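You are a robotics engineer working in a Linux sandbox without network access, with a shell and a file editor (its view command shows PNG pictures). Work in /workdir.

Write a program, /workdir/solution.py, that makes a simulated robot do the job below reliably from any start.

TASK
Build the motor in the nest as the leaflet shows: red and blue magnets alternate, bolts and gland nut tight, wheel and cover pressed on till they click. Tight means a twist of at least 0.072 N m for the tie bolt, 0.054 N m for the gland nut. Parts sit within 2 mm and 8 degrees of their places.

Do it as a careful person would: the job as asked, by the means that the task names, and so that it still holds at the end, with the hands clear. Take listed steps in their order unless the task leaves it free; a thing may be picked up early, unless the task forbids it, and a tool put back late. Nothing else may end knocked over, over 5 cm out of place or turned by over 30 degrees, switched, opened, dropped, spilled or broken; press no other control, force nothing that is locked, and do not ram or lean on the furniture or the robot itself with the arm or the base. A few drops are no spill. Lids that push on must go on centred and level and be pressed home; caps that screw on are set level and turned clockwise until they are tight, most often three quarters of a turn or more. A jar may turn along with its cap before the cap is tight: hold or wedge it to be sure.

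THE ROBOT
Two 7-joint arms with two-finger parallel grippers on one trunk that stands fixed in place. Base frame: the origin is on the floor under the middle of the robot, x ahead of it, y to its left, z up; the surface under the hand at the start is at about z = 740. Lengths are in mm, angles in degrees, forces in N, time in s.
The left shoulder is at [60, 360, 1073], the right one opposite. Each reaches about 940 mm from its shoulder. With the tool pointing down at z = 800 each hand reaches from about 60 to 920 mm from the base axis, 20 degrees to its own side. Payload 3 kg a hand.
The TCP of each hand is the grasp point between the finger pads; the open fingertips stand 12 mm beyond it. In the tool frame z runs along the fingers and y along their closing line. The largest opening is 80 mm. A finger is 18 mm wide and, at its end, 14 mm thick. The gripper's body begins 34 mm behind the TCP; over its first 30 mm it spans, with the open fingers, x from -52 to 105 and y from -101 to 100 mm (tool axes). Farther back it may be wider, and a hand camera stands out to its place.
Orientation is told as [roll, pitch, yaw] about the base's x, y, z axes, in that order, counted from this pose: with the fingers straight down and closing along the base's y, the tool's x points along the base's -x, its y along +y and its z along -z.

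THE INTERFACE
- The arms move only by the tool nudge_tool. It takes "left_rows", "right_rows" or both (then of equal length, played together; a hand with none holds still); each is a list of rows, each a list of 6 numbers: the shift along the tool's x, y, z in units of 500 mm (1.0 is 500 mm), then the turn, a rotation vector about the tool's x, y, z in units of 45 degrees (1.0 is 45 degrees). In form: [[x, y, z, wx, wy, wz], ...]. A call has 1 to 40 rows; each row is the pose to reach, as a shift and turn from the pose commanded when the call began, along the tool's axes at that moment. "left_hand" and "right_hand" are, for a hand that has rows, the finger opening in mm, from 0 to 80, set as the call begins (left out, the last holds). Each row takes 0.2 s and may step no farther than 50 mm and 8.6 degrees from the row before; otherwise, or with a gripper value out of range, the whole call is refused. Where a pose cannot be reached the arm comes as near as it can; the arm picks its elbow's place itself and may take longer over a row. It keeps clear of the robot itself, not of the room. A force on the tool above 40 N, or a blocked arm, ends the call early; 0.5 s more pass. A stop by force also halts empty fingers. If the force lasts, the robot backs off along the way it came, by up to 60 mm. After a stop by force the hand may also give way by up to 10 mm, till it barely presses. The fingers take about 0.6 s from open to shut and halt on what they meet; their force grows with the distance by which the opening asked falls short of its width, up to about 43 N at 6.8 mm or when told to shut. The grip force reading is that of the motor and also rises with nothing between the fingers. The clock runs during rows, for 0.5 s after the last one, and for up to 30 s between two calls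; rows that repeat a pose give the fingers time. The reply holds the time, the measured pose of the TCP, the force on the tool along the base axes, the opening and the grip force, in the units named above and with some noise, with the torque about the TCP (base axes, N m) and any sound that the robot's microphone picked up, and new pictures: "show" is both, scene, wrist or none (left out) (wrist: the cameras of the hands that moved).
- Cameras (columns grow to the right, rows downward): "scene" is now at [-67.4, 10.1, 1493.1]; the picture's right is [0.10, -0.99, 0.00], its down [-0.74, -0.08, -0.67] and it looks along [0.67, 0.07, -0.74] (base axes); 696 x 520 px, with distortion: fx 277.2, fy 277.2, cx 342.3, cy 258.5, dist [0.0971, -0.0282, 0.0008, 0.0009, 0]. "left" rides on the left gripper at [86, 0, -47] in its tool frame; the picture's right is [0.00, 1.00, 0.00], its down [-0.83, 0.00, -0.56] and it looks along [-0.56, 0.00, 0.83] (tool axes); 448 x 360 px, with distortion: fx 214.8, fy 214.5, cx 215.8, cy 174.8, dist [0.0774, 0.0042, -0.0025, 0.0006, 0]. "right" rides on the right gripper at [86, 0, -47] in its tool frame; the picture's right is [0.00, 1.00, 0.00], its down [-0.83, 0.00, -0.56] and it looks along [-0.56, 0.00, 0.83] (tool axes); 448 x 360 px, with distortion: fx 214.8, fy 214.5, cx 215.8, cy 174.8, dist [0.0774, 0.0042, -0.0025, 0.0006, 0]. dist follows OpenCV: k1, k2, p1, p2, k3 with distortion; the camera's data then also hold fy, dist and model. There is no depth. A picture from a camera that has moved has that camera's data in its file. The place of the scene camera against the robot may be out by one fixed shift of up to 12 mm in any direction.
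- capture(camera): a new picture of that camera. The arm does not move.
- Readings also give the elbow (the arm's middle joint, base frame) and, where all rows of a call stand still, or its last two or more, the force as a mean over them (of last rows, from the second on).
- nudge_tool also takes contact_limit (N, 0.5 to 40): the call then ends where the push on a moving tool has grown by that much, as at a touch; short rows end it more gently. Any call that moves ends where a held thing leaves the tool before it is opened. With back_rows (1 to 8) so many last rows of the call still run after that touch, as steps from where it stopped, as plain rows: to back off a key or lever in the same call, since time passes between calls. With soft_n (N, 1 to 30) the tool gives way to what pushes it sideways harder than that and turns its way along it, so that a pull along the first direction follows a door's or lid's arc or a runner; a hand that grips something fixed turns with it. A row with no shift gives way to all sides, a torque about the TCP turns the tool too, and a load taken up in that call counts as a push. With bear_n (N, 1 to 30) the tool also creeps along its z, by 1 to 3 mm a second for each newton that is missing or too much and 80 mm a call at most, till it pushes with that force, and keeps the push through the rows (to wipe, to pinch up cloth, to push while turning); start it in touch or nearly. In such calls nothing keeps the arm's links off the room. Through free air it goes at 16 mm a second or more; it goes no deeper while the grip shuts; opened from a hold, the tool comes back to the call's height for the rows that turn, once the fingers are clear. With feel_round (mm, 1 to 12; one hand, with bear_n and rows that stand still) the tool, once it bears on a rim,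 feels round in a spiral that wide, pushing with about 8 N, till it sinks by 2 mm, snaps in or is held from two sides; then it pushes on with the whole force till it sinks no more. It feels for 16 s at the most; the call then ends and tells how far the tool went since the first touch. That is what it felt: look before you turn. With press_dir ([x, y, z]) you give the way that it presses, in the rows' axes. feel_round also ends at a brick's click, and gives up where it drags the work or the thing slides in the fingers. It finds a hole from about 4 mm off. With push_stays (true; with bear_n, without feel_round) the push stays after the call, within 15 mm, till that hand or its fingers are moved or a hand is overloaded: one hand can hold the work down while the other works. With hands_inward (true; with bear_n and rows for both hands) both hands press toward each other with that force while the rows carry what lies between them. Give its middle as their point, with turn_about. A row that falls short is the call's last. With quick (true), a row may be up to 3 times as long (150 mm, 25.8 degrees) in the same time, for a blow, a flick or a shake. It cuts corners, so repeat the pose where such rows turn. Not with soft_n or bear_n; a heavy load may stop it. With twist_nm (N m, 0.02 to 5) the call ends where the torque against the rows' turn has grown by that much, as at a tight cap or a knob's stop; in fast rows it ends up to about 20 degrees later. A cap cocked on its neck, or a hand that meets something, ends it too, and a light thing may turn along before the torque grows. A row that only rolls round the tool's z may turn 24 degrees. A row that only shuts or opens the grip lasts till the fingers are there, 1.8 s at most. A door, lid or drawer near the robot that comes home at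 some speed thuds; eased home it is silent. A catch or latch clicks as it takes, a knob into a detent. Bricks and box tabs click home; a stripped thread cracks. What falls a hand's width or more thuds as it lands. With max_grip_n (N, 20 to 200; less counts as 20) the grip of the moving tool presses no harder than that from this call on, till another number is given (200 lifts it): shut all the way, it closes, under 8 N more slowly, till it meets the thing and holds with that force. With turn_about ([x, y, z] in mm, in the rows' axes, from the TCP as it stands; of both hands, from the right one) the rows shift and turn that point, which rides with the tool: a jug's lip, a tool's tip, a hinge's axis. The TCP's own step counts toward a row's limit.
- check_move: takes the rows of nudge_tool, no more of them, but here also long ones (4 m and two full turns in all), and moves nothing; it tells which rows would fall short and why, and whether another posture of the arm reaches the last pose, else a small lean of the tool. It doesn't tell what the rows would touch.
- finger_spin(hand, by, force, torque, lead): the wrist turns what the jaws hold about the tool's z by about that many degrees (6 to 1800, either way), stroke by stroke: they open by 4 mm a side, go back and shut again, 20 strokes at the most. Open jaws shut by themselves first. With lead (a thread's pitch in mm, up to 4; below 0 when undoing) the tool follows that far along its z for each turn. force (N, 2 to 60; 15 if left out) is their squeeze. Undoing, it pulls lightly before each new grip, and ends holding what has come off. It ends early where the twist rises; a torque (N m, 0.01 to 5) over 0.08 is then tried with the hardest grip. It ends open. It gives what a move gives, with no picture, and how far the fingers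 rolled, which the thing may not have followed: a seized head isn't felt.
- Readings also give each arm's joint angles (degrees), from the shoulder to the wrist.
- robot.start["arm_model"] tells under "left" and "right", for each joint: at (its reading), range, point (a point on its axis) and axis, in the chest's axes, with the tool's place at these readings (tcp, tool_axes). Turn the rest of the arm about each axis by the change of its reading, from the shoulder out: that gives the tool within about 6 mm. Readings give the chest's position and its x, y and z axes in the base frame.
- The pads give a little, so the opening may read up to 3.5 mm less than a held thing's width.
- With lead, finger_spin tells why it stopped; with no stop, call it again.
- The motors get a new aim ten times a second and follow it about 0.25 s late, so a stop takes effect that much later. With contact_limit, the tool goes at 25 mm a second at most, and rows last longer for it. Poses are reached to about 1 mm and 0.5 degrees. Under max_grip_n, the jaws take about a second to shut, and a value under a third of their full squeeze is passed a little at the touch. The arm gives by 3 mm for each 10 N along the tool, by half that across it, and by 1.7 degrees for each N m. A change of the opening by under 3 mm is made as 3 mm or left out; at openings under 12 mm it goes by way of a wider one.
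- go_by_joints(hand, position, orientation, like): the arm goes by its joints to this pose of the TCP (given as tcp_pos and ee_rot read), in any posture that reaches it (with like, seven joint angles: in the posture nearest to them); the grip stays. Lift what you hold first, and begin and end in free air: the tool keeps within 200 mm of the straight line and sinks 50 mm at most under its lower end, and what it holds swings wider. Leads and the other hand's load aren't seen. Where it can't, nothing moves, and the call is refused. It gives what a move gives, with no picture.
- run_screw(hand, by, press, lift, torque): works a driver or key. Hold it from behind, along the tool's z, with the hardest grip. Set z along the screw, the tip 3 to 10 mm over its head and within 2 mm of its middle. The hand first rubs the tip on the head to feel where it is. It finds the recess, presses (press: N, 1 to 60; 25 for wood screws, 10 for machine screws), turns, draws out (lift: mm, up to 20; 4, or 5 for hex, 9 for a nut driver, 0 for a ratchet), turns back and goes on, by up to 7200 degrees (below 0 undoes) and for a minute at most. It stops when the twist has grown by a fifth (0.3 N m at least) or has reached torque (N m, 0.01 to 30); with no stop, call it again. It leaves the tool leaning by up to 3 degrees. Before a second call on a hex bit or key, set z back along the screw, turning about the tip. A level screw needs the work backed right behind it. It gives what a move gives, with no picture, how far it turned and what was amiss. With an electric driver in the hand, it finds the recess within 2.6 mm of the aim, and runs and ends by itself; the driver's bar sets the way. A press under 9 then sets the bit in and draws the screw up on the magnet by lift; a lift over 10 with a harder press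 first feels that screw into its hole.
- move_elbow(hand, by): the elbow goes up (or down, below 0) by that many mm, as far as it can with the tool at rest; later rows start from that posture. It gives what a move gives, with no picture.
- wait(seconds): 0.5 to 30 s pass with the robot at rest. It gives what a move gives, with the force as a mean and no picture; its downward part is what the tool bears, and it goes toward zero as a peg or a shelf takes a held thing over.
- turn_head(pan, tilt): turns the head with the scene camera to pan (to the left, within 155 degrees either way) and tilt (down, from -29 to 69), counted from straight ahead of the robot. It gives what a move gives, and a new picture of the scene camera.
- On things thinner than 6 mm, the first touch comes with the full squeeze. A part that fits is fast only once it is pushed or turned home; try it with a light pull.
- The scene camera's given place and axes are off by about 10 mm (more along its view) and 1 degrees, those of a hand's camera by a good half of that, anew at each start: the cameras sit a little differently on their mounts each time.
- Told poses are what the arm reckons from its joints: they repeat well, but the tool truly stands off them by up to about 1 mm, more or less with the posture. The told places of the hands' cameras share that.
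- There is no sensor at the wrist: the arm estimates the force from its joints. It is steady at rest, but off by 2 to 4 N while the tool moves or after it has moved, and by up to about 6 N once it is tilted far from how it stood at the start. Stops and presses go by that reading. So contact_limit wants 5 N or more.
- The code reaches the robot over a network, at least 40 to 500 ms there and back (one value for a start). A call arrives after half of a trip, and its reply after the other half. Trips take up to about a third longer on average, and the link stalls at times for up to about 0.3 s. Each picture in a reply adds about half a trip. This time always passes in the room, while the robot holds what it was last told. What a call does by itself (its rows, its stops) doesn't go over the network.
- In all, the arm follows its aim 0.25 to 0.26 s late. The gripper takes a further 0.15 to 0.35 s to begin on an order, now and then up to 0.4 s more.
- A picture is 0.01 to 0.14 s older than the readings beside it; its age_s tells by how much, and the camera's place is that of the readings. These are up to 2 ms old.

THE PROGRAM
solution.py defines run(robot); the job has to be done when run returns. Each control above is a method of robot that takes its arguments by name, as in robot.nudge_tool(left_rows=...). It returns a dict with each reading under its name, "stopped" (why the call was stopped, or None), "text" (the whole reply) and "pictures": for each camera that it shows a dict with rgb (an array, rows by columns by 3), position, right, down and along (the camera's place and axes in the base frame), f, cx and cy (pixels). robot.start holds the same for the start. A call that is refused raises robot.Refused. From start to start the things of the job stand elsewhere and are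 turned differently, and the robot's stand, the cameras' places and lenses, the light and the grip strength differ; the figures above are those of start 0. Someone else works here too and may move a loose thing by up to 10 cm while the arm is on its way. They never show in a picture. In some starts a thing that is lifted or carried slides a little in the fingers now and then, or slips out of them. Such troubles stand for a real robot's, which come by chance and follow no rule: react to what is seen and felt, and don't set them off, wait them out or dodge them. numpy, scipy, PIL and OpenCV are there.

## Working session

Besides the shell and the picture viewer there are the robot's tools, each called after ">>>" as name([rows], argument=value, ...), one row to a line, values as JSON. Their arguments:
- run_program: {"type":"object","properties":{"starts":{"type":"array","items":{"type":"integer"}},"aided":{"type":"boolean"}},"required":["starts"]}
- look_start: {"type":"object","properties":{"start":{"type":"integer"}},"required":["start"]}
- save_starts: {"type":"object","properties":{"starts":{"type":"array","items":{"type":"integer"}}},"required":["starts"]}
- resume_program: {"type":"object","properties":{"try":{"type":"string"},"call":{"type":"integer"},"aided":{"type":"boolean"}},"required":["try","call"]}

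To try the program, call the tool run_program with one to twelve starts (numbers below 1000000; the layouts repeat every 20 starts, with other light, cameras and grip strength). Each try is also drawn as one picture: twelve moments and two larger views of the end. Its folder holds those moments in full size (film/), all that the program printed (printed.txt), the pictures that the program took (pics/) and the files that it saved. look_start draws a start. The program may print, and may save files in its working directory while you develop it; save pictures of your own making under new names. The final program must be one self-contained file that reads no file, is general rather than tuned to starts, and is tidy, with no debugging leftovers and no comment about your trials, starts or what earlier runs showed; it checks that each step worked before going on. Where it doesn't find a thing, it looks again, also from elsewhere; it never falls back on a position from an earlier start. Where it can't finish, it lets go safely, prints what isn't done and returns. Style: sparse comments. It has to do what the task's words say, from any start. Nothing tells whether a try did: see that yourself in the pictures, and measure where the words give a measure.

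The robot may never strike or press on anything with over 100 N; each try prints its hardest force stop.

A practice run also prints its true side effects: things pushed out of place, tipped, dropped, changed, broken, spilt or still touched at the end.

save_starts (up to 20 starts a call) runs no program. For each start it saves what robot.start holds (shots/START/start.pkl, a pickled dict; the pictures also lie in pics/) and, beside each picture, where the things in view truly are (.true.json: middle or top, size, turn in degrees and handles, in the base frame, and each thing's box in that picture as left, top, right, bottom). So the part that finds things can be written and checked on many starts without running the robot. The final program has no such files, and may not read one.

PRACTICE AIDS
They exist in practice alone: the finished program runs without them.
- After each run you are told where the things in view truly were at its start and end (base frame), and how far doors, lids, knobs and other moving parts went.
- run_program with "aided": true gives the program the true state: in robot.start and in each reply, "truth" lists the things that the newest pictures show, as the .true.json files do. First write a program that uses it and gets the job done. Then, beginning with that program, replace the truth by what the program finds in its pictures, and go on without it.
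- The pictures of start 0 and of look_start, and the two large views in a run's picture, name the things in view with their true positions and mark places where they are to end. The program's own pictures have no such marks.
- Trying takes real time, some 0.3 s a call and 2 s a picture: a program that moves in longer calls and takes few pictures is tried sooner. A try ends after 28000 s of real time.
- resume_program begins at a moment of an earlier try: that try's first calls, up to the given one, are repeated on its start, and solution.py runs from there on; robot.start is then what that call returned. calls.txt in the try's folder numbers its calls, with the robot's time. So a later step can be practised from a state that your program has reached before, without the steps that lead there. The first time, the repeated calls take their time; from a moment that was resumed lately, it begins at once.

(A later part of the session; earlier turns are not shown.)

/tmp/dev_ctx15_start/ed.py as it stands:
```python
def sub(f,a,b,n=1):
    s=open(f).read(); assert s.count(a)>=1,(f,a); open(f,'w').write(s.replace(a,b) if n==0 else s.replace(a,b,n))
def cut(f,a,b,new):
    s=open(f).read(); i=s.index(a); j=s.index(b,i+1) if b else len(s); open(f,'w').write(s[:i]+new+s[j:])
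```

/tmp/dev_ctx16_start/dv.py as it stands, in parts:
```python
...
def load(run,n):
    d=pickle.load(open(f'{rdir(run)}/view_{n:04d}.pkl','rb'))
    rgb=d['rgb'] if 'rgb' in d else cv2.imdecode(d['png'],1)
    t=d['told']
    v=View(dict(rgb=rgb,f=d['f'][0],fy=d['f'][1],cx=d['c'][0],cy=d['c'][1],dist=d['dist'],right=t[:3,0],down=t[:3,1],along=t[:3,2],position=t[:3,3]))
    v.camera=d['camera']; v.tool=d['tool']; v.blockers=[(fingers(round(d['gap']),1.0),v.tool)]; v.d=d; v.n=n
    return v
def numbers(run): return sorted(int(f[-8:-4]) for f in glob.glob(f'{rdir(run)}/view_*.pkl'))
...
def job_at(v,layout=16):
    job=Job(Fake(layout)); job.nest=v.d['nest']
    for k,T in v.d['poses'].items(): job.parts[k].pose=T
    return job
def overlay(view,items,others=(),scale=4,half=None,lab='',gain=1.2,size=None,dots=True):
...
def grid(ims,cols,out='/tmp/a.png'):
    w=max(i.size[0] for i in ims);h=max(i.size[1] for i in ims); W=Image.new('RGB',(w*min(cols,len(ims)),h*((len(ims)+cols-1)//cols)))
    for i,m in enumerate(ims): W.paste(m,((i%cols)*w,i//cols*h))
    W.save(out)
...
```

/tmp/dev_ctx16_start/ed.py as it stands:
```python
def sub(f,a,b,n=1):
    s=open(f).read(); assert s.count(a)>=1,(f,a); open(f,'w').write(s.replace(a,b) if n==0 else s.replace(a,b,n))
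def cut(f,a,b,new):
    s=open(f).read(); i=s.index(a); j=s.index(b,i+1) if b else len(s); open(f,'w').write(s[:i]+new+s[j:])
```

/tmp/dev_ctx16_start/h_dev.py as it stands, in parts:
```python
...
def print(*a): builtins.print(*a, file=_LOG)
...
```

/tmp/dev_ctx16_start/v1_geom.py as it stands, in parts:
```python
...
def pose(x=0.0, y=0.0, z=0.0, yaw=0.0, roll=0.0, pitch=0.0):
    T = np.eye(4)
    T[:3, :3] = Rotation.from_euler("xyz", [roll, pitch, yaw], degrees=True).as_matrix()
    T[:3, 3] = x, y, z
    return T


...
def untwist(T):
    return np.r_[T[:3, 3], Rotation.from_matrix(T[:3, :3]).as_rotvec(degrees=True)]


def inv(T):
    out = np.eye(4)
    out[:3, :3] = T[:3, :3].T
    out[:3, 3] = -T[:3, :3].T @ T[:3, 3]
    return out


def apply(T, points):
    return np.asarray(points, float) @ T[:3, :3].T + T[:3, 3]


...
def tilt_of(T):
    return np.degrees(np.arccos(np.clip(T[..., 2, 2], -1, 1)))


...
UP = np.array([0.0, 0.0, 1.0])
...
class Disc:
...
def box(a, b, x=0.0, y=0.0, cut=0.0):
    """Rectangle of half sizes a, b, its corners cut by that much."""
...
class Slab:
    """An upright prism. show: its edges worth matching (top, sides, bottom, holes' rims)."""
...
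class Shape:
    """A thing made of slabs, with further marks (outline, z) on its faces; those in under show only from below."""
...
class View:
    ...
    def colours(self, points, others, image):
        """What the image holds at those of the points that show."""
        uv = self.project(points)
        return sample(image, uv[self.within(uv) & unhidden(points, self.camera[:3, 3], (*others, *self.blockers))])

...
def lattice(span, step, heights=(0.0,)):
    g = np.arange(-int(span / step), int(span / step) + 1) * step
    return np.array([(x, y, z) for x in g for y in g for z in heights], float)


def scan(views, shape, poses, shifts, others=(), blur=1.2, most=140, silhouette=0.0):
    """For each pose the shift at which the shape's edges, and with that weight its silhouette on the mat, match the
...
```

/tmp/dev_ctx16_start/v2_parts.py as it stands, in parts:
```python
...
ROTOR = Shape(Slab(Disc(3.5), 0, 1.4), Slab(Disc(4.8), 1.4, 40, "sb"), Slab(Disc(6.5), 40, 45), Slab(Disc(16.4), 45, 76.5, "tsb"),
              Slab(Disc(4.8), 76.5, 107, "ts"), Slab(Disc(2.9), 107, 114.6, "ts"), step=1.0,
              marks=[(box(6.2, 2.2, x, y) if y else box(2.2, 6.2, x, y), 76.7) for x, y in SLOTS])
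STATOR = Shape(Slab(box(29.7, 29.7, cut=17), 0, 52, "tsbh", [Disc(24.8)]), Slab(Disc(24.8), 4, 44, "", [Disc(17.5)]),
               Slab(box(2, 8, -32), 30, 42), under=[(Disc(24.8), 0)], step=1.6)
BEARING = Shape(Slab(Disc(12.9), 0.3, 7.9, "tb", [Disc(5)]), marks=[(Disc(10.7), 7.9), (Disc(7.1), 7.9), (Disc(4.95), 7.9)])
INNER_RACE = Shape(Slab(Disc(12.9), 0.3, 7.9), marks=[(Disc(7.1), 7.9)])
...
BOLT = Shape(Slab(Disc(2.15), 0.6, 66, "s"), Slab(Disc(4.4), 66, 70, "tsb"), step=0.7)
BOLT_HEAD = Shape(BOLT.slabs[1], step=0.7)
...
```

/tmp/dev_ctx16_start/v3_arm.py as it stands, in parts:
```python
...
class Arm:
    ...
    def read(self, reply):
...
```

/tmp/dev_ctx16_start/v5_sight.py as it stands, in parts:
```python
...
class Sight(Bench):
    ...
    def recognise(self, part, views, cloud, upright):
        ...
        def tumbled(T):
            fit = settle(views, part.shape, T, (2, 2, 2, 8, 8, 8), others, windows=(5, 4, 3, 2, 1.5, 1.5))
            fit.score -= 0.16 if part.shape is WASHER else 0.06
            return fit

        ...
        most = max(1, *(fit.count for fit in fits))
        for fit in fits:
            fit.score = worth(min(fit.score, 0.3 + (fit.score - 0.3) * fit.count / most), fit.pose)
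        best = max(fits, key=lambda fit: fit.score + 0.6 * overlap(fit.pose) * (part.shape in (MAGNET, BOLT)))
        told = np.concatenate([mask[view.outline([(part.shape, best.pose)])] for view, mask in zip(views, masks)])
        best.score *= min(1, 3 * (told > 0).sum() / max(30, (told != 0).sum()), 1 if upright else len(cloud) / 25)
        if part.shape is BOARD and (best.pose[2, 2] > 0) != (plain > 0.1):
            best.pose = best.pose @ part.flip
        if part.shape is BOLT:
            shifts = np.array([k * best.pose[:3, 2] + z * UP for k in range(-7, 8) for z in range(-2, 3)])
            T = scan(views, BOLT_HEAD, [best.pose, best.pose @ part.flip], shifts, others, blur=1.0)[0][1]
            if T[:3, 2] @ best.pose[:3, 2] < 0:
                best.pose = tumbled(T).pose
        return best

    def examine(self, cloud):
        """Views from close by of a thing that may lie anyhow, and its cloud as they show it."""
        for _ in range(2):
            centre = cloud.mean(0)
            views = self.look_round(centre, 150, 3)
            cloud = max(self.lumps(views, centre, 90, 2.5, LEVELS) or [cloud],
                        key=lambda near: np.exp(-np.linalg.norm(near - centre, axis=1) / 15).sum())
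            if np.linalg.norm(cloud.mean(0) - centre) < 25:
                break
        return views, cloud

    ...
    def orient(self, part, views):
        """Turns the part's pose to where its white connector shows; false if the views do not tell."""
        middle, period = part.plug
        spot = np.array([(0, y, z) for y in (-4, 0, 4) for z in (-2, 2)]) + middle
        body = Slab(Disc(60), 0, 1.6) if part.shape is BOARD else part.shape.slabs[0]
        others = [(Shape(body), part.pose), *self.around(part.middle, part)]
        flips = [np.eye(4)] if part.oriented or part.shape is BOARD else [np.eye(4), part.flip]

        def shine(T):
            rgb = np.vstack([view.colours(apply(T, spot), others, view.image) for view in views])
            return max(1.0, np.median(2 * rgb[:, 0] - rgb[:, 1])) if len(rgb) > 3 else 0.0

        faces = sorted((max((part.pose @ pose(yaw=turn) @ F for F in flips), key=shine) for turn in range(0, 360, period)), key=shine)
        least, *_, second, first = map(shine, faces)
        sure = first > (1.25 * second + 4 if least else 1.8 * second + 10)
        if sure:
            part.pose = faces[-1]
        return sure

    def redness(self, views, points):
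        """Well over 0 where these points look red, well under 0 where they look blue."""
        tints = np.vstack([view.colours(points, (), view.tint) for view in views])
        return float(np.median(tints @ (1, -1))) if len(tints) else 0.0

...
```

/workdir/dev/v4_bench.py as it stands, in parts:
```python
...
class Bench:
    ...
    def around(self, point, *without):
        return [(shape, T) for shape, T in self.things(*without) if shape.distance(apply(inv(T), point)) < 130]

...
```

```bash
cd /workdir/runs; awk '/== fit rotor/,/## state.*(ok|FAILED)/' 045_start431/log.txt | cut -c1-190 | head -48; echo; awk '/== fit washer/,/## state.*(ok|FAILED)/' 045_start425/log.txt | cut -c1-170 | head -44
```

```text
== fit rotor t=404
   confirm v120 True 0.76 [-0.01 -0.48 -0.31 -0.3  -0.11  0.44] (149.1,191.9,-0.3 y52.0 t0.2) TRUE[149, 194, 57] z0..115 y142 t0
   confirm v121 True 0.75 [ 0.17 -0.07 -0.39 -0.23  0.13 -0.17] (150.1,192.6,-0.7 y51.8 t0.4) TRUE[149, 194, 57] z0..115 y142 t0
   confirm v121 True 0.7 [-0.06 -0.35  1.14 -0.23  0.01 -0.17] (149.0,192.4,0.8 y51.8 t0.3) TRUE[149, 194, 57] z0..115 y142 t0
   gripped left (0.0,-0.0,93.9 y-45.0 t180.0) lean 1 cost 3 gap 9.0 j [  8.  56. -10.  68.  10.  57.   3.]
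DROPPED rotor row 4 of 18 at (148.9,192.1,64.1 y51.8 t0.6)
   recognise v132 2502 0.46 (148.9,172.6,16.7 y-91.0 t90.1) TRUE[148, 115, 17] z-6..40 y179 t90
   recognise v140 2545 0.48 (146.7,51.0,16.1 y88.9 t89.5) TRUE[148, 115, 17] z-6..40 y179 t90
   FOUND rotor (146.7,51.0,16.0 y88.9 t89.5) TRUE[148, 115, 17] z-6..40 y179 t90
   confirm v143 True 0.37 [ 0.02 -0.18 -0.05 -0.48  0.01 -0.04] (146.7,50.8,16.3 y88.9 t90.0) TRUE[148, 115, 17] z-6..40 y179 t90
   confirm v144 True 0.56 [-0.28  0.18  0.31 -0.35  0.01 -0.55] (145.8,51.0,17.0 y88.3 t90.4) TRUE[148, 115, 17] z-6..40 y179 t90
   confirm v144 True 0.47 [-0.42  0.1   0.46 -0.4  -0.   -0.64] (145.6,51.0,17.2 y88.2 t90.4) TRUE[148, 115, 17] z-6..40 y179 t90
   gripped left (-19.4,0.4,60.7 y90.0 t90.0) lean 0 cost 23 gap 32.3 j [12. 63. -7. 64.  8. 54.  2.]
   HANDED False
   [149 ] row 3 (left): touch
   ASIDE (-39.2,123.0,17.7 y62.4 t90.1)
   confirm v152 True 0.49 [-0.19  0.37  0.18 -0.11 -0.   -0.08] (-38.1,123.1,16.6 y61.4 t90.1) TRUE[-38, 188, 16] z-3..36 y-180 t90
   confirm v153 True 0.45 [-0.44  0.   -0.04  0.09 -0.   -0.53] (-38.1,122.1,16.5 y60.9 t90.0) TRUE[-38, 188, 16] z-3..36 y-180 t90
   confirm v153 True 0.44 [ 0.31  0.15 -0.68  0.1  -0.    0.06] (-37.8,123.2,15.8 y61.5 t90.0) TRUE[-38, 188, 16] z-3..36 y-180 t90
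   gripped left (0.3,0.2,58.7 y30.0 t89.8) lean 2 cost 18 gap 32.0 j [ 28.  40. -24. 117.  31.  30.  72.]
   held v159 0.47 [ 1.03  0.8   0.36  0.63 -0.45 -0.09] leans 45.0 45.0 (-269.1,-108.7,46.2 y-120.0 t44.5) TRUE[-269, -152, 92] z38..146 y7 t135
   gripped right (-0.4,-0.1,93.6 y-165.0 t179.8) lean 45 cost 28 gap 9.3 j [  50.   11.  -10.  144.  102.   36. -129.]
   HANDED (-269.3,-108.8,46.2 y-120.0 t44.5)
   in hand v171 0.46 0 [-0.08  0.01 -0.2   0.03  0.73  0.  ] load (-0.2,0.3,61.2 y-179.8 t0.1) TRUE[0, 1, 125] z67..182 y-50 t180
   lowered to 0.7 (-0.5,-0.5,12.7 y179.7 t0.2) force [-0.1 -0.6 -1.7]
   sunk [-0.3 -0.3  0.7]
   inspect v176 False 0.36 [ 0.29 -0.1  -1.19 -0.27 -0.2  -0.37] | rival 0.37 (-0.1,-1.5,9.8 y-168.1 t0.2) TRUE[0, 0, 71] z14..129 y-51 t180 | base None
the rotor does not sit in its place
   confirm v182 False 0.46 [-0.05  0.46 -0.42  0.05  0.07 -0.75] (-0.1,-0.5,11.6 y-0.8 t0.1) TRUE[0, 0, 71] z14..129 y-51 t180
   confirm v182 True 0.73 [ 0.3   0.02  0.39 -0.07 -0.2  -0.03] (-97.6,65.9,0.5 y-0.0 t0.3) TRUE[-97, 67, 16] z0..32 y-72 t0
   recognise v208 14 0.25 (0.2,-0.5,127.5 y-140.0 t179.7) TRUE[0, 0, 71] z14..129 y-51 t180
   recognise v216 856 0.17 (20.6,-42.8,157.9 y30.3 t159.8) TRUE[-1, -21, 81] z22..140 y-39 t139
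   recognise v220 855 0.17 (-1.7,-33.2,154.7 y-150.0 t179.9) TRUE[-1, -21, 81] z22..140 y-39 t139
   recognise v228 729 0.15 (22.3,-45.0,156.6 y120.1 t157.4) TRUE[-1, -21, 81] z22..140 y-39 t139
   recognise v236 728 0.15 (20.9,-45.1,158.1 y99.9 t159.5) TRUE[-1, -21, 81] z22..140 y-39 t139
   recognise v263 666 0.16 (30.4,18.9,66.7 y-112.9 t90.0) TRUE[-1, -21, 81] z22..140 y-39 t139
   recognise v271 789 0.19 (-6.6,-31.7,154.6 y-130.0 t179.6) TRUE[-1, -21, 81] z22..140 y-39 t139
   recognise v279 850 0.18 (19.6,-42.3,157.0 y150.2 t160.1) TRUE[-1, -21, 81] z22..140 y-39 t139
   recognise v287 868 0.18 (0.8,-23.7,154.7 y-121.5 t178.7) TRUE[-1, -21, 81] z22..140 y-39 t139
   recognise v295 821 0.17 (19.9,-43.1,156.9 y120.2 t159.7) TRUE[-1, -21, 81] z22..140 y-39 t139
the rotor was not found
   confirm v302 False 0.2 [ 0.19  0.14 -0.46 -0.38 -0.37  0.67] (0.6,-3.2,11.5 y0.7 t0.5) TRUE[-1, -21, 81] z22..140 y-39 t139
   confirm v302 True 0.73 [ 0.46  0.03  0.3  -0.15 -0.14 -0.03] (-97.5,65.8,0.4 y-0.0 t0.3) 
   recognise v304 834 0.17 (-22.3,-36.7,158.5 y-0.1 t161.1) TRUE[-1, -21, 81] z22..140 y-39 t139
   recognise v312 753 0.16 (22.2,-43.9,155.0 y20.3 t157.2) TRUE[-1, -21, 81] z22..140 y-39 t139
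TIME LIMIT
== withdraw  t=1305
## state 323 t=1310 ok

== fit washer t=963
   confirm v303 True 0.95 [-0.27 -0.23 -0.01  0.02  0.02  0.  ] (80.7,384.8,17.0 y0.0 t0.0) TRUE[80, 385, 18] z17..19 y-90 t0
   confirm v304 True 0.81 [ 0.12 -0.39  0.03  0.06 -0.3  -0.  ] (79.9,385.4,17.0 y-0.0 t0.3) TRUE[80, 385, 18] z17..19 y-90 t0
   confirm v304 True 0.7 [-0.01  0.06  0.05  0.01  0.13  0.  ] (80.7,384.8,17.0 y0.0 t0.2) TRUE[80, 385, 18] z17..19 y-90 t0
   gripped left (-0.4,0.0,7.4 y0.0 t179.8) lean 0 cost 2 gap 22.6 j [ 18.  53. -23.  90.  27.  43. -17.]
DROPPED washer row 5 of 22 at (58.8,275.7,44.3 y-10.0 t0.4)
   recognise v316 160 0.69 (65.3,306.5,8.0 y179.9 t0.8) TRUE[65, 306, 9] z8..10 y-97 t0
   FOUND washer (65.3,306.5,8.1 y179.9 t0.7) TRUE[65, 306, 9] z8..10 y-97 t0
   confirm v320 True 0.88 [-0.71 -0.55 -0.08  0.    0.05  0.02] (65.6,307.0,8.1 y179.9 t0.7) TRUE[65, 306, 9] z8..10 y-97 t0
   confirm v321 True 0.77 [ 0.14 -0.39  0.02 -0.02  0.18  0.05] (65.7,306.6,8.1 y179.9 t0.7) TRUE[65, 306, 9] z8..10 y-97 t0
   confirm v321 True 0.84 [-0.07 -0.07  0.43 -0.02  0.16  0.04] (65.5,306.9,8.5 y179.9 t0.7) TRUE[65, 306, 9] z8..10 y-97 t0
the washer was not gripped well
   confirm v333 True 0.89 [-0.36  0.12 -0.04 -0.07 -0.02  0.  ] (72.1,308.0,8.4 y179.9 t0.6) TRUE[72, 307, 9] z8..10 y-62 t0
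   confirm v334 True 0.91 [ 0.05 -0.31 -0.01 -0.04  0.    0.  ] (72.2,307.7,8.4 y179.9 t0.6) TRUE[72, 307, 9] z8..10 y-62 t0
   confirm v335 True 0.9 [ 0.22  0.51  0.05  0.14 -0.17 -0.06] (71.4,307.2,8.5 y179.9 t0.7) TRUE[72, 307, 9] z8..10 y-62 t0
   confirm v335 True 0.8 [-0.02 -0.09 -0.37  0.01  0.1   0.02] (72.2,307.6,8.1 y180.0 t0.7) TRUE[72, 307, 9] z8..10 y-62 t0
   gripped left (-0.2,-0.1,12.1 y-140.0 t179.9) lean 0 cost 15 gap 22.0 j [ 23.  52. -21.  91.  25.  41.  31.]
   [339 ] row 2 (left): the held thing left the tool
the washer slipped out of the left hand
   confirm v343 True 0.81 [-0.35 -0.62  0.32  0.12 -0.1   0.03] (201.3,301.9,0.6 y47.9 t0.2) TRUE[201, 302, 12] z0..23 y138 t0
   recognise v345 292 0.69 (44.2,318.6,0.1 y-0.0 t0.1) TRUE[44, 318, 1] z0..2 y-74 t0
   FOUND washer (44.2,318.6,0.0 y-0.0 t0.1) TRUE[44, 318, 1] z0..2 y-74 t0
   confirm v348 True 0.73 [ 0.34 -0.16  0.03 -0.05  0.01  0.  ] (44.6,318.4,0.1 y-0.0 t0.2) TRUE[44, 318, 1] z0..2 y-74 t0
   confirm v349 True 0.66 [ 0.17 -0.35  0.07 -0.08 -0.16  0.01] (43.7,319.1,0.1 y-0.0 t0.2) TRUE[44, 318, 1] z0..2 y-74 t0
   confirm v349 True 0.58 [ 0.93  0.02 -0.11 -0.07  0.06  0.  ] (44.5,318.4,-0.1 y-0.0 t0.3) TRUE[44, 318, 1] z0..2 y-74 t0
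   [352 ] row 2 (left): the force on the tool passed its limit at 40 N (the readings are from after the stop)
the washer was not gripped well
   confirm v362 True 0.78 [ 0.06 -0.27  0.03 -0.03 -0.01  0.  ] (43.5,315.2,0.1 y-0.0 t0.3) TRUE[43, 315, 1] z0..2 y-66 t0
   confirm v363 True 0.61 [-0.23 -0.09  0.03  0.01 -0.09  0.01] (42.3,315.1,0.1 y-0.0 t0.2) TRUE[43, 315, 1] z0..2 y-66 t0
   confirm v363 True 0.69 [ 0.94 -0.06 -0.24  0.01 -0.02  0.  ] (43.5,315.1,-0.2 y-0.0 t0.3) TRUE[43, 315, 1] z0..2 y-66 t0
   gripped left (-0.0,0.0,12.4 y-0.0 t179.9) lean 0 cost 14 gap 22.0 j [ 20.  48. -17.  99.  22.  36. -10.]
   [367 ] row 2 (left): the held thing left the tool
the washer slipped out of the left hand
## state 367 t=1149 FAILED
```

```bash
cd /workdir/dev; python3 - <<'E'
exec(open('dv.py').read())
run='045_start424'; ims=[]
ns=[n for n in numbers(run) if 313<=n<=316]; print(ns)
v=load(run,ns[0]); T=v.d['nest']@pose(-98.6,30.8,0,81.9)
for n in ns: ims.append(overlay(load(run,n),[(STATOR,T)],size=300,dots=False,lab=str(n),gain=1.5))
run='045_start431'
ns=[n for n in numbers(run) if 140<=n<=143]; print(ns)
v=load(run,ns[0]); T=v.d['nest']@pose(148.9,172.6,16.7,-91)@pose(pitch=90)
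for n in ns: ims.append(overlay(load(run,n),[(ROTOR,T)],size=300,dots=True,lab=str(n),gain=1.3))
grid(ims,4)
E
grep -n "def colours" -A12 v1_geom.py; grep -n "def contrast" -A14 v1_geom.py; grep -n "^def refine" -A46 v1_geom.py
```

```text
[313, 314, 315, 316]
[140, 141, 142, 143]
296:    def colours(self, points, others, image):
297-        """What the image holds at those of the points that show."""
298-        uv = self.project(points)
299-        return sample(image, uv[self.within(uv) & unhidden(points, self.camera[:3, 3], (*others, *self.blockers))])
300-
301-    def on_level(self, uv, z):
302-        K = np.array([[self.f[0], 0, self.c[0]], [0, self.f[1], self.c[1]], [0, 0, 1]])
303-        n = cv2.undistortPoints(np.asarray(uv, float).reshape(-1, 1, 2), K, self.dist).reshape(-1, 2)
304-        rays = np.c_[n, np.ones(len(n))] @ self.camera[:3, :3].T
305-        return self.camera[:3, 3] + rays * (z - self.camera[2, 3]) / np.minimum(rays[:, 2:], -1e-3)
306-
307-    def within(self, uv, border=3):
308-        return ((uv >= border) & (uv <= self.size - 1 - border)).all(-1)
328:    def contrast(self, shape, T, shifts):
329-        """For each shift, how much more of the mat shows round the shape's silhouette than in it."""
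330-        inner, outer = (self.outline([(shape, T)], grow) for grow in (0, 3))
331-        moves = self.project(apply(T, shape.middle) + shifts) - self.project(apply(T, shape.middle))
332-        outside, inside = (sample(self.bare, np.argwhere(mask)[::2, ::-1] + moves[:, None]).mean(1) for mask in (outer & ~inner, inner))
333-        return outside - inside
334-
335-    def field(self, blur):
336-        """Edge strength by direction, as a vector at twice the edge's angle, of length below 1."""
337-        if blur not in self._fields:
338-            soft = cv2.GaussianBlur(self.image, (0, 0), blur)
339-            gx, gy = (cv2.Sobel(soft, cv2.CV_32F, *d, ksize=3) / 8 for d in ((1, 0), (0, 1)))
340-            xx, yy, xy = (gx * gx).mean(2), (gy * gy).mean(2), (gx * gy).mean(2)
341-            level = (0.03 * soft.mean(2) + 1.0) / np.hypot(blur, 1.0) + 0.7 * self.noise / blur ** 2
342-            self._fields[blur] = np.dstack([xx - yy, 2 * xy]) / (xx + yy + level ** 2)[..., None]
401:def refine(views, shape, place, x0, sigma, others=(), windows=(4, 3, 2, 1.5, 1.5), start=None, slack=0.3):
402-    """Fits the numbers x, where place(x, view) is the shape's pose in the camera's frame, to the pictures' edges.
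403-
404-    x0 and sigma are the prior; each curve may also grow or shrink by about slack mm."""
405-    x0, sigma = np.array(x0, float), np.array(sigma, float)
406-    x = x0.copy() if start is None else np.array(start, float)
407-    m, curves = len(x), len(shape.rims) + len(shape.slabs)
408-    grown = np.zeros(curves)
409-    prior = np.r_[1 / sigma ** 2, np.full(curves, 1 / slack ** 2)]
410-    for window in windows:
411-        rows = []
412-        for view in views:
413-            Q = place(x, view)
414-            P, N, ids, _, n = visible_edges(view, shape, Q, others)
415-            if len(P) < 4:
416-                continue
417-            P = P + N * grown[ids, None]
418-            uv = view.pixels(apply(Q, P))
419-            J = np.zeros((len(P), m + curves))
420-            for k in range(m):
421-                moved = view.pixels(apply(place(x + 0.01 * np.eye(m)[k], view), P))
422-                J[:, k] = ((moved - uv) * n).sum(1) / 0.01
423-            J[np.arange(len(P)), m + ids] = ((view.pixels(apply(Q, P + 0.01 * N)) - uv) * n).sum(1) / 0.01
424-            rows.append((J, *nearest_edges(view, uv, n, window)))
425-        if not rows:
426-            return Fit(x, 0.0, 0)
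427-        J, r, w = (np.concatenate(c) for c in zip(*rows))
428-        step = np.zeros(m + curves)
429-        for scale in (0.6, 0.4, 0.3):
430-            weight = w / (1 + ((r - J @ step) / (scale * window)) ** 2) ** 2
431-            H = J.T @ (J * weight[:, None]) + np.diag(prior)
432-            step = np.linalg.solve(H, J.T @ (weight * r) - prior * np.r_[x - x0, grown])
433-        x, grown = x + step[:m], grown + step[m:]
434-    score = float(np.mean(w * np.exp(-0.5 * ((r - J @ step) / 0.7) ** 2)))
435-    return Fit(x, score, len(r))
436-
437-
438-def lattice(span, step, heights=(0.0,)):
439-    g = np.arange(-int(span / step), int(span / step) + 1) * step
440-    return np.array([(x, y, z) for x in g for y in g for z in heights], float)
441-
442-
443-def scan(views, shape, poses, shifts, others=(), blur=1.2, most=140, silhouette=0.0):
444-    """For each pose the shift at which the shape's edges, and with that weight its silhouette on the mat, match the
445-    pictures best: [(score, pose)], best first."""
446-    found = []
447-    for T in poses:
```

View /tmp/a.png

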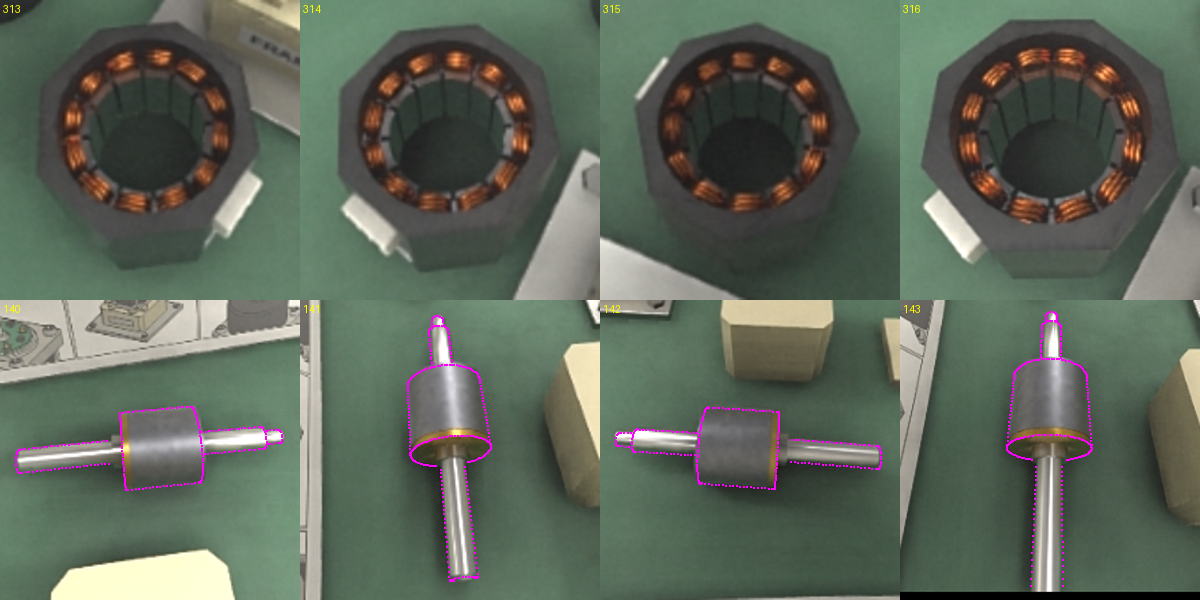

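```bash
cd /workdir/dev; cat > /tmp/o1.py <<'E'
exec(open('/workdir/dev/dv.py').read())
import re
PLUG=Shape(Slab(box(2,8,-32),30,42,"ts"),step=0.8)
def tests(job,p,T,vs):
    p.pose=T; others=[(Shape(p.shape.slabs[0]),T),*job.around(p.middle,p)]; out=[]
    def white(P,spot): 
        rgb=np.vstack([v.colours(apply(P,spot),others,v.image) for v in vs]); return 2*rgb[:,0]-rgb[:,1] if len(rgb)>3 else np.zeros(1)
    old=np.array([(-32,y,z) for y in (-4,0,4) for z in (37,41)]); new=np.array([(-32.3,y,z) for y in (-5,0,5) for z in (31.5,36,40.5)])
    F=max((T@pose(yaw=a)@p.flip for a in (0,)),key=lambda P:0)
    for f in (lambda P:np.median(white(P,old)),lambda P:np.mean(white(P,new)),lambda P:np.quantile(white(P,new),.25),
              lambda P:100*scan(vs,PLUG,[P],lattice(1,1,(-1,0,1)),others,blur=1.0)[0][0]):
        out.append(f'{f(T):4.0f}/{f(F):<4.0f}')
    return ' '.join(out)
for f in sorted(glob.glob('/workdir/runs/0[34]*/log.txt')):
    run=f.split('/')[3]; L=open(f).read().splitlines(); last=None
    for l in L:
        m=re.match(r'\s+recognise v(\d+) ',l)
        if m: last=int(m[1])
        m=re.match(r'\s+FOUND stator \(([-\d.]+),([-\d.]+),([-\d.]+) y([-\d.]+) t([-\d.]+)\)(?: TRUE.* t(\d+))?',l)
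        if m and last:
            ns=[x for x in numbers(run) if x>=last]
            if len(ns)<4: continue
            vs=[load(run,k) for k in ns[:3]]; nxt=load(run,ns[3]); T=nxt.d['poses'].get('stator')
            if T is None: continue
            job=job_at(nxt,0); p=job.parts['stator']; wrong=m[6] and abs(float(m[5])-float(m[6]))>90
            if wrong: T=T@p.flip
            print(run,last,round(tilt_of(T)),m[6],'WAS WRONG' if wrong else '',tests(job,p,T,vs),flush=True)
E
OMP_NUM_THREADS=1 python3 /tmp/o1.py
cat > /tmp/o2.py <<'E'
exec(open('/workdir/dev/dv.py').read())
import re
for f in sorted(glob.glob('/workdir/runs/0[34]*/log.txt')):
    run=f.split('/')[3]; L=open(f).read().splitlines(); last=None
    for l in L:
        m=re.match(r'\s+recognise v(\d+) ',l)
        if m: last=int(m[1])
        m=re.match(r'\s+FOUND rotor \(([-\d.]+),([-\d.]+),([-\d.]+) y([-\d.]+) t([-\d.]+)\)',l)
        if m and last:
            ns=[x for x in numbers(run) if x>=last]
            if len(ns)<4: continue
            vs=[load(run,k) for k in ns[:3]]; nxt=load(run,ns[3]); T=nxt.d['poses'].get('rotor')
            if T is None: continue
            job=job_at(nxt,0); p=job.parts['rotor']; core=[(Shape(Slab(Disc(15.5),45.5,76)),T)]
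            def gold(P,zs):
                t=np.vstack([v.colours(apply(P,[(*q,z) for q in Disc(16.4).p for z in zs]),core,v.tint) for v in vs]); return np.mean(t@(1,-1))
            print(run,last,round(tilt_of(T)),*(f'{gold(T,zs):.2f}/{gold(T@p.flip,zs):.2f}' for zs in ((46.3,),(45.5,47,48.5))),flush=True)
E
OMP_NUM_THREADS=1 python3 /tmp/o2.py
```

```text
033_start304 209 0 0   170/159   171/136   162/84     79/40  
036_start329 445 0 0    94/31     93/40     87/31     60/10  
036_start329 455 0 0   111/32    106/36     99/33     48/3   
036_start331 308 0 0   175/43    147/46    110/44     86/34  
036_start336 370 0 0   126/35    119/40    112/34     82/9   
036_start336 384 0 0   128/31    117/34    114/30     62/10  
037_start343 182 0 0   139/44    142/48    140/40     73/18  
037_start347 211 180 180   154/101   156/110   153/58     73/21  
037_start347 221 180 180   159/136   159/120   157/61     68/24  
037_start356 245 0 0    94/62     89/66     90/35     77/28  
041_start380 253 0 0   160/56    165/62    160/51     52/4   
041_start384 239 0 0   164/87    162/97    162/60     86/35  
041_start394 682 0 0     0/0       0/0       0/0      69/0   
041_start396 210 0 0   115/58    116/49    113/40     83/45  
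041_start399 208 0 0   147/40    140/73    133/39     70/33  
044_start413 360 90 90    44/46     45/48     41/44      4/5   
044_start413 402 180 180   148/122   148/108   141/94     81/58  
045_start422 224 0 0     0/0     143/0     148/0      70/0   
045_start423 314 90 90   132/50    119/50    131/48     62/3   
045_start424 313 0 0 WAS WRONG  145/152   145/124   146/69     89/61  
045_start425 272 0 0    91/98     96/84     92/69     76/46  
045_start427 264 0 0   199/92    196/109   182/68     88/33  
045_start430 228 0 0   114/66    106/75    111/41     88/48  
045_start430 242 0 0   114/59    105/76    110/42     91/49  
036_start331 131 90 0.42/0.07 0.33/0.07
036_start334 136 89 0.18/0.08 0.16/0.08
036_start334 149 90 0.44/0.08 0.31/0.08
036_start334 177 0 0.07/0.09 0.07/0.09
037_start342 115 90 0.42/0.01 0.26/0.01
037_start346 119 91 0.40/0.00 0.24/0.00
037_start348 124 91 0.39/0.09 0.28/0.09
037_start356 153 0 0.11/0.11 0.11/0.12
038_start360 138 89 0.39/0.03 0.26/0.03
038_start360 156 90 0.40/0.02 0.26/0.02
038_start361 228 65 0.37/0.08 0.27/0.10
038_start365 122 90 0.39/0.00 0.25/0.00
038_start370 101 90 0.39/-0.02 0.23/-0.02
038_start375 144 89 0.62/0.19 0.46/0.19
041_start380 101 89 0.50/0.07 0.34/0.07
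041_start381 108 89 0.46/0.09 0.34/0.08
041_start384 114 89 0.47/0.07 0.34/0.07
041_start386 103 91 0.42/0.06 0.30/0.06
044_start414 108 90 0.44/0.01 0.26/0.01
044_start417 133 90 0.48/0.13 0.35/0.13
045_start423 129 0 0.13/0.05 0.13/0.06
045_start424 123 90 0.45/-0.03 0.26/-0.03
045_start425 111 90 0.54/0.03 0.35/0.03
045_start428 101 90 0.35/-0.03 0.22/-0.02
045_start431 140 90 0.01/0.52 0.01/0.33
```

```bash
cd /workdir/dev; python3 - <<'E'
exec(open('ed.py').read())
sub('v2_parts.py','''BEARING = Shape(Slab(Disc(12.9), 0.3, 7.9, "tb"''','''STATOR_PLUG = Shape(Slab(box(2, 8, -32), 30, 42, "ts"), step=0.8)
BEARING = Shape(Slab(Disc(12.9), 0.3, 7.9, "tb"''')
sub('v5_sight.py','''        if sure:
            part.pose = faces[-1]
        return sure
''','''        if sure:
            part.pose = faces[-1]
        if sure and len(flips) > 1:
            part.pose = max((part.pose @ F for F in flips),
                            key=lambda T: scan(views, STATOR_PLUG, [T], lattice(1, 1, (-1, 0, 1)), others, blur=1.0)[0][0])
        return sure
''')
s=open('v5_sight.py').read()
a=s.index('        if part.shape is BOLT:\n            shifts = np.array([k * best.pose'); b=s.index('    def examine(self, cloud):')
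s=s[:a]+'''        if not upright and (T := self.other_way_round(part, views, best.pose, others)) is not None:
            best.pose = tumbled(T).pose
        return best

    def other_way_round(self, part, views, T, others):
        """The pose with the ends swapped, if the bolt's head or the rotor's brass band shows that it is the right one."""
        swapped = T @ part.flip
        if part.shape is BOLT:
            shifts = np.array([k * T[:3, 2] + z * UP for k in range(-7, 8) for z in range(-2, 3)])
            swapped = scan(views, BOLT_HEAD, [T, swapped], shifts, others, blur=1.0)[0][1]
            return swapped if swapped[:3, 2] @ T[:3, 2] < 0 else None
        if part.shape is ROTOR:
            bands = [apply(P, [(*p, 46.3) for p in Disc(16.4).p]) for P in (T, swapped)]
            here, there = (self.redness(views, band[band[:, 2] >= np.median(band[:, 2])]) for band in bands)
            return swapped if there > here + 0.12 else None

'''+s[b:]
open('v5_sight.py','w').write(s)
E
sed -i 's/^            print(run,last,round(tilt_of(T)),\*.*/            print(run[-3:],round(tilt_of(T)),job.other_way_round(p,vs,T,[]) is not None,job.other_way_round(p,vs,T@p.flip,[]) is not None,end=" | ")/' /tmp/o2.py; OMP_NUM_THREADS=1 python3 /tmp/o2.py; echo
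cat >> /tmp/o1.py <<'E'
            for T0 in (T@pose(yaw=90),T@p.flip):
                p.pose,p.oriented=T0,False; sure=job.orient(p,vs); print('    ',sure,np.abs(untwist(inv(T)@p.pose)).max().round(1),end='')
            print()
E
sed -i "s/^            print(run,last,round(tilt_of(T)),m\[6\].*/            print(run,last,end='')/" /tmp/o1.py; OMP_NUM_THREADS=1 python3 /tmp/o1.py | tr '\n' ';' | tr -s ' '; echo
cd ../runs; for c in "424 bolt 2" "426 bolt 4" "430 bolt 1"; do set -- $c; awk "/== fit $2 $3/,/## state.*(ok|FAILED)/" 045_start$1/log.txt | grep -v "in hand" | cut -c1-175 | tail -n +5 | head -42; echo; done
```

```text
331 90 False True | 334 89 False False | 334 90 False True | 334 0 False False | 342 90 False True | 346 91 False True | 348 91 False True | 356 0 False False | 360 89 False True | 360 90 False True | 361 65 False True | 365 90 False True | 370 90 False True | 375 89 False True | 380 89 False True | 381 89 False True | 384 89 False True | 386 91 False True | 414 90 False True | 417 90 False True | 423 0 False False | 424 90 False True | 425 90 False True | 428 90 False True | 431 90 True False | 
033_start304 209 True 0.0 True 0.0;036_start329 445 False 90.0 False 180.0;036_start329 455 True 0.0 True 0.0;036_start331 308 True 0.0 True 0.0;036_start336 370 True 0.0 True 0.0;036_start336 384 True 0.0 True 0.0;037_start343 182 True 0.0 True 0.0;037_start347 211 True 0.0 True 0.0;037_start347 221 True 0.0 True 0.0;037_start356 245 True 0.0 True 0.0;041_start380 253 True 0.0 True 0.0;041_start384 239 True 0.0 True 0.0;041_start394 682 False 90.0 False 180.0;041_start396 210 True 0.0 True 0.0;041_start399 208 True 0.0 True 0.0;044_start413 360 False 90.0 False 180.0;044_start413 402 True 0.0 True 0.0;045_start422 224 False 90.0 False 180.0;045_start423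 314 True 0.0 True 0.0;045_start424 313 True 0.0 True 0.0;045_start425 272 True 0.0 True 0.0;045_start427 264 True 0.0 True 0.0;045_start430 228 True 0.0 True 0.0;045_start430 242 True 0.0 True 0.0;
   gripped right (0.2,-0.1,55.6 y-30.0 t180.0) lean 0 cost 8 gap 3.3 j [15. 67. -4. 52.  4. 61. 42.]
DROPPED bolt 2 row 7 of 19 at (71.3,-86.9,123.3 y-3.3 t0.0)
   confirm v610 False 0.17 [0.27 0.59 0.07 0.   0.12 0.  ] (104.2,-129.4,4.1 y0.0 t0.1) TRUE[105, -162, 39] z4..74 y-90 t0
   recognise v612 214 0.65 (92.3,-58.7,2.8 y71.7 t88.4) TRUE[102, -29, 3] z-4..10 y-26 t88
   FOUND bolt 2 (92.3,-58.7,2.1 y70.4 t88.0) TRUE[102, -29, 3] z-4..10 y-26 t88
   STROKE bolt 2 (92.3,-58.7,2.1 y70.4 t88.0) (11, array([-0.95,  0.31,  0.  ])) 168 False
   confirm v615 True 0.83 [-0.11  0.25  0.08  0.1  -0.05  0.2 ] (100.9,-306.1,5.2 y0.2 t1.1) 
   confirm v616 True 0.78 [-0.02 -0.36  0.06 -0.11 -0.07  0.08] (101.1,-306.7,5.3 y0.3 t1.1) 
   confirm v616 True 0.79 [-0.01 -0.2   0.04 -0.04 -0.01  0.32] (100.9,-306.3,5.3 y0.5 t1.1) 
   gripped right (-0.2,0.0,198.7 y0.0 t179.9) lean 1 cost 4 gap 41.8 j [ 2. 45. -2. 69.  2. 65. -1.]
   confirm v620 True 0.79 [-0.05  0.28 -0.01 -0.02  0.01  0.31] (91.5,-63.5,2.1 y70.7 t88.0) TRUE[102, -29, 3] z-4..10 y-26 t88
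   STROKE bolt 2 (91.5,-63.5,2.1 y70.7 t88.0) (11, array([-0.95,  0.31,  0.  ])) 213 False
   [622 ] row 23 (right): touch
   confirm v625 True 0.78 [ 0.08  0.14 -0.01 -0.02  0.    1.8 ] (78.2,-59.6,2.1 y78.9 t88.0) TRUE[84, -24, 3] z-4..10 y-9 t88
   STROKE bolt 2 (78.2,-59.6,2.1 y78.9 t88.0) (9, array([-0.17, -0.99, -0.  ])) 269 False
   [627 ] row 23 (right): touch
   confirm v630 True 0.78 [-0.49 -0.17 -0.03  0.01  0.   -1.23] (73.7,-81.4,2.1 y77.6 t88.0) TRUE[80, -46, 3] z-4..10 y-10 t88
   STROKE bolt 2 (73.7,-81.4,2.1 y77.6 t88.0) (7, array([-0.19, -0.98, -0.  ])) 304 False
   [632 ] row 23 (right): touch
   confirm v635 True 0.78 [-0.43 -0.44 -0.03  0.02 -0.   -1.84] (68.7,-100.8,2.0 y75.8 t88.0) TRUE[76, -66, 3] z-4..10 y-12 t88
   STROKE bolt 2 (68.7,-100.8,2.0 y75.8 t88.0) (6, array([-0.22, -0.97, -0.  ])) 324 False
   confirm v640 True 0.77 [-0.78 -1.19 -0.05 -0.02  0.01 -1.15] (63.0,-119.4,2.0 y74.7 t88.0) TRUE[71, -85, 3] z-4..10 y-13 t88
   STROKE bolt 2 (63.0,-119.4,2.0 y74.7 t88.0) (4, array([-0.24, -0.97, -0.  ])) 334 False
   [642 ] row 22 (right): touch
   confirm v645 True 0.79 [-0.24 -0.57 -0.03  0.01 -0.   -2.31] (57.9,-137.9,2.0 y72.4 t88.0) TRUE[67, -103, 3] z-4..10 y-16 t88
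   STROKE bolt 2 (57.9,-137.9,2.0 y72.4 t88.0) (3, array([-0.96,  0.28,  0.  ])) 349 False
   confirm v650 True 0.81 [ 0.05  0.62 -0.    0.03 -0.01  0.6 ] (49.0,-135.9,1.9 y79.3 t87.9) TRUE[54, -100, 3] z-4..10 y170 t88
   STROKE bolt 2 (49.0,-135.9,1.9 y79.3 t87.9) (1, array([ 0.99, -0.16,  0.  ])) 372 False
   confirm v655 True 0.81 [-0.61 -0.57 -0.03 -0.02  0.    1.86] (60.0,-138.7,1.9 y68.4 t88.0) TRUE[72, -105, 3] z-4..10 y152 t88
   STROKE bolt 2 (60.0,-138.7,1.9 y68.4 t88.0) (3, array([-0.35, -0.94, -0.  ])) 405 False
   confirm v660 True 0.81 [-0.52 -1.39 -0.04  0.01 -0.01  0.45] (53.3,-157.8,1.9 y68.9 t88.0) TRUE[65, -124, 3] z-4..10 y152 t88
   STROKE bolt 2 (53.3,-157.8,1.9 y68.9 t88.0) (1, array([-0.94,  0.34,  0.  ])) 410 False
   confirm v665 True 0.67 [-0.7  -1.23 -0.03  0.03 -0.01  1.61] (39.0,-154.1,1.8 y76.9 t87.9) TRUE[46, -119, 3] z-4..10 y170 t88
   STROKE bolt 2 (39.0,-154.1,1.8 y76.9 t87.9) None 412 False
   lowered to 0.5 (100.4,-306.8,5.5 y0.3 t0.3) force [-0.4  0.4 -2.9]
   sunk [-0.2 -0.1  0.5]
   confirm v670 True 0.79 [ 0.47 -0.88  0.15 -0.36 -0.58 -1.52] (100.6,-306.7,5.2 y0.1 t0.7) 
   confirm v671 True 0.71 [-0.4  -0.19 -0.06 -0.02  0.   -1.42] (40.4,-153.5,2.0 y-100.3 t87.9) TRUE[46, -119, 3] z-4..10 y170 t88
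   confirm v672 True 0.73 [-0.08  0.44  0.01  0.08 -0.01  0.06] (40.3,-150.0,2.0 y-100.3 t87.9) TRUE[46, -119, 3] z-4..10 y170 t88
   confirm v672 True 0.74 [-0.69 -0.46  0.79 -0.32  0.06  0.1 ] (39.8,-154.0,3.0 y-100.2 t88.3) TRUE[46, -119, 3] z-4..10 y170 t88
the bolt 2 was not gripped well
   STROKE bolt 2 (39.8,-154.0,3.0 y-100.2 t88.3) None 62 False

   gripped right (-0.1,-0.1,55.5 y45.0 t179.9) lean 1 cost 10 gap 3.1 j [  4.  41.  16. 103. -17.  39. -16.]
DROPPED bolt 4 row 8 of 23 at (78.5,-142.2,75.6 y29.5 t0.2)
   confirm v395 False 0.17 [-0.47  0.84 -0.28 -0.08  0.02  0.  ] (105.5,-200.2,3.7 y0.0 t0.1) 
   confirm v395 True 0.72 [-0.23 -1.67 -0.14  0.02 -0.28 -0.01] (37.2,-94.1,-0.2 y-0.1 t0.5) TRUE[37, -94, 8] z0..16 y109 t0
   recognise v398 227 0.27 (33.1,-103.1,70.0 y180.0 t179.9) 
   recognise v402 210 0.59 (66.0,-152.0,-0.1 y-6.3 t26.1) TRUE[82, -154, 32] z-2..66 y-58 t26
   FOUND bolt 4 (66.0,-152.0,-0.1 y-6.3 t26.1) TRUE[82, -154, 32] z-2..66 y-58 t26
   confirm v405 True 0.8 [ 0.13  0.2  -0.03  0.03  0.05 -0.32] (66.1,-151.7,0.4 y175.2 t26.1) TRUE[82, -154, 32] z-2..66 y-58 t26
   confirm v406 True 0.63 [-0.36  0.37 -0.08 -0.08  0.02  1.04] (66.7,-152.7,0.3 y176.2 t26.2) TRUE[82, -154, 32] z-2..66 y-58 t26
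   confirm v406 True 0.71 [-0.35 -0.4   0.5  -0.06  0.49  1.23] (65.5,-152.5,1.0 y176.4 t26.6) TRUE[82, -154, 32] z-2..66 y-58 t26
the bolt 4 was not gripped well
   confirm v415 True 0.8 [ 0.15  0.06 -0.03  0.05  0.04 -0.53] (65.6,-152.3,0.4 y176.1 t26.7) TRUE[82, -154, 32] z-2..66 y-58 t27
   confirm v416 True 0.58 [ 0.61  0.04  0.02  0.02  0.03 -0.19] (69.2,-153.2,0.4 y175.9 t26.7) TRUE[82, -154, 32] z-2..66 y-58 t27
   confirm v416 True 0.69 [-0.24 -0.39  0.6  -0.01  0.2   0.3 ] (65.3,-152.8,1.0 y176.4 t26.9) TRUE[82, -154, 32] z-2..66 y-58 t27
the bolt 4 was not gripped well
   confirm v425 True 0.79 [ 0.37  1.16  0.02  0.15  0.18 -1.69] (65.6,-152.1,0.5 y174.6 t27.1) TRUE[82, -154, 32] z-2..66 y-58 t27
   confirm v426 True 0.59 [ 0.03  0.36 -0.02 -0.04 -0.06  0.44] (66.6,-152.8,0.4 y175.1 t27.0) TRUE[82, -154, 32] z-2..66 y-58 t27
   confirm v426 True 0.69 [-0.3  -0.44  0.67 -0.    0.26  0.38] (65.1,-152.6,1.2 y175.0 t27.3) TRUE[82, -154, 32] z-2..66 y-58 t27
the bolt 4 was not gripped well
   confirm v435 True 0.79 [ 0.87  0.91  0.03  0.14  0.19 -1.58] (64.9,-151.2,0.5 y173.2 t27.5) TRUE[82, -154, 32] z-2..66 y-58 t27
   confirm v436 True 0.6 [-0.37 -0.06 -0.1  -0.01 -0.01  0.09] (65.6,-152.3,0.4 y173.3 t27.5) TRUE[82, -154, 32] z-2..66 y-58 t27
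   confirm v436 True 0.68 [-0.59  0.34  0.7   0.03  0.35  0.2 ] (64.1,-151.9,1.3 y173.4 t27.9) TRUE[82, -154, 32] z-2..66 y-58 t27
the bolt 4 was not gripped well
## state 443 t=1444 FAILED

   gripped left (0.0,-0.0,55.5 y-75.0 t179.8) lean 1 cost 12 gap 3.2 j [ 30.  72.  -9.  44.  10.  65. -52.]
DROPPED bolt 1 row 7 of 27 at (90.6,-71.0,91.5 y21.8 t0.8)
   confirm v313 False 0.2 [ 0.18 -0.61  0.05  0.1  -0.03  0.  ] (105.2,-90.5,4.0 y0.0 t0.1) TRUE[106, -126, 39] z4..74 y-90 t0
   recognise v315 260 0.56 (79.9,-10.1,3.3 y96.2 t88.4) TRUE[77, 26, 3] z-4..10 y-166 t88
   FOUND bolt 1 (79.8,-10.1,2.2 y99.1 t88.1) TRUE[77, 26, 3] z-4..10 y-166 t88
   STROKE bolt 1 (79.8,-10.1,2.2 y99.1 t88.1) None 1 True
   STROKE bolt 1 (79.8,-10.1,2.2 y99.1 t88.1) None 1 False
no hand can get at the bolt 1
   confirm v324 False 0.24 [ 0.37 -0.92  0.18 -0.32 -0.03  0.02] (23.6,23.4,47.1 y0.0 t0.3) 
   recognise v326 264 0.62 (79.9,-10.3,2.6 y96.2 t88.3) TRUE[77, 26, 3] z-4..10 y-166 t88
   FOUND bolt 1 (79.8,-10.3,2.1 y99.1 t88.0) TRUE[77, 26, 3] z-4..10 y-166 t88
   STROKE bolt 1 (79.8,-10.3,2.1 y99.1 t88.0) None 1 True
   STROKE bolt 1 (79.8,-10.3,2.1 y99.1 t88.0) None 1 False
no hand can get at the bolt 1
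   confirm v334 False 0.22 [ 0.34 -0.58  0.12 -0.66  0.18  0.04] (23.4,23.5,47.1 y0.1 t0.7) 
   recognise v336 264 0.57 (80.0,-10.6,3.9 y96.2 t88.8) TRUE[77, 26, 3] z-4..10 y-166 t88
   FOUND bolt 1 (79.8,-10.6,2.1 y103.5 t88.0) TRUE[77, 26, 3] z-4..10 y-166 t88
   STROKE bolt 1 (79.8,-10.6,2.1 y103.5 t88.0) None 1 True
   STROKE bolt 1 (79.8,-10.6,2.1 y103.5 t88.0) None 1 False
no hand can get at the bolt 1
   confirm v344 False 0.23 [ 0.48 -0.77  0.04 -0.23  0.19  0.01] (23.6,23.6,47.0 y0.0 t0.4) 
   recognise v346 270 0.44 (81.0,-10.3,-0.1 y95.7 t88.5) TRUE[77, 26, 3] z-4..10 y-166 t88
   recognise v354 259 0.49 (80.9,-10.1,0.2 y96.0 t88.8) TRUE[77, 26, 3] z-4..10 y-166 t88
   FOUND bolt 1 (80.9,-10.1,0.2 y96.0 t88.8) TRUE[77, 26, 3] z-4..10 y-166 t88
   STROKE bolt 1 (80.9,-10.1,0.2 y96.0 t88.8) None 1 True
   STROKE bolt 1 (80.9,-10.1,0.2 y96.0 t88.8) None 1 False
no hand can get at the bolt 1
## state 356 t=1178 FAILED
```

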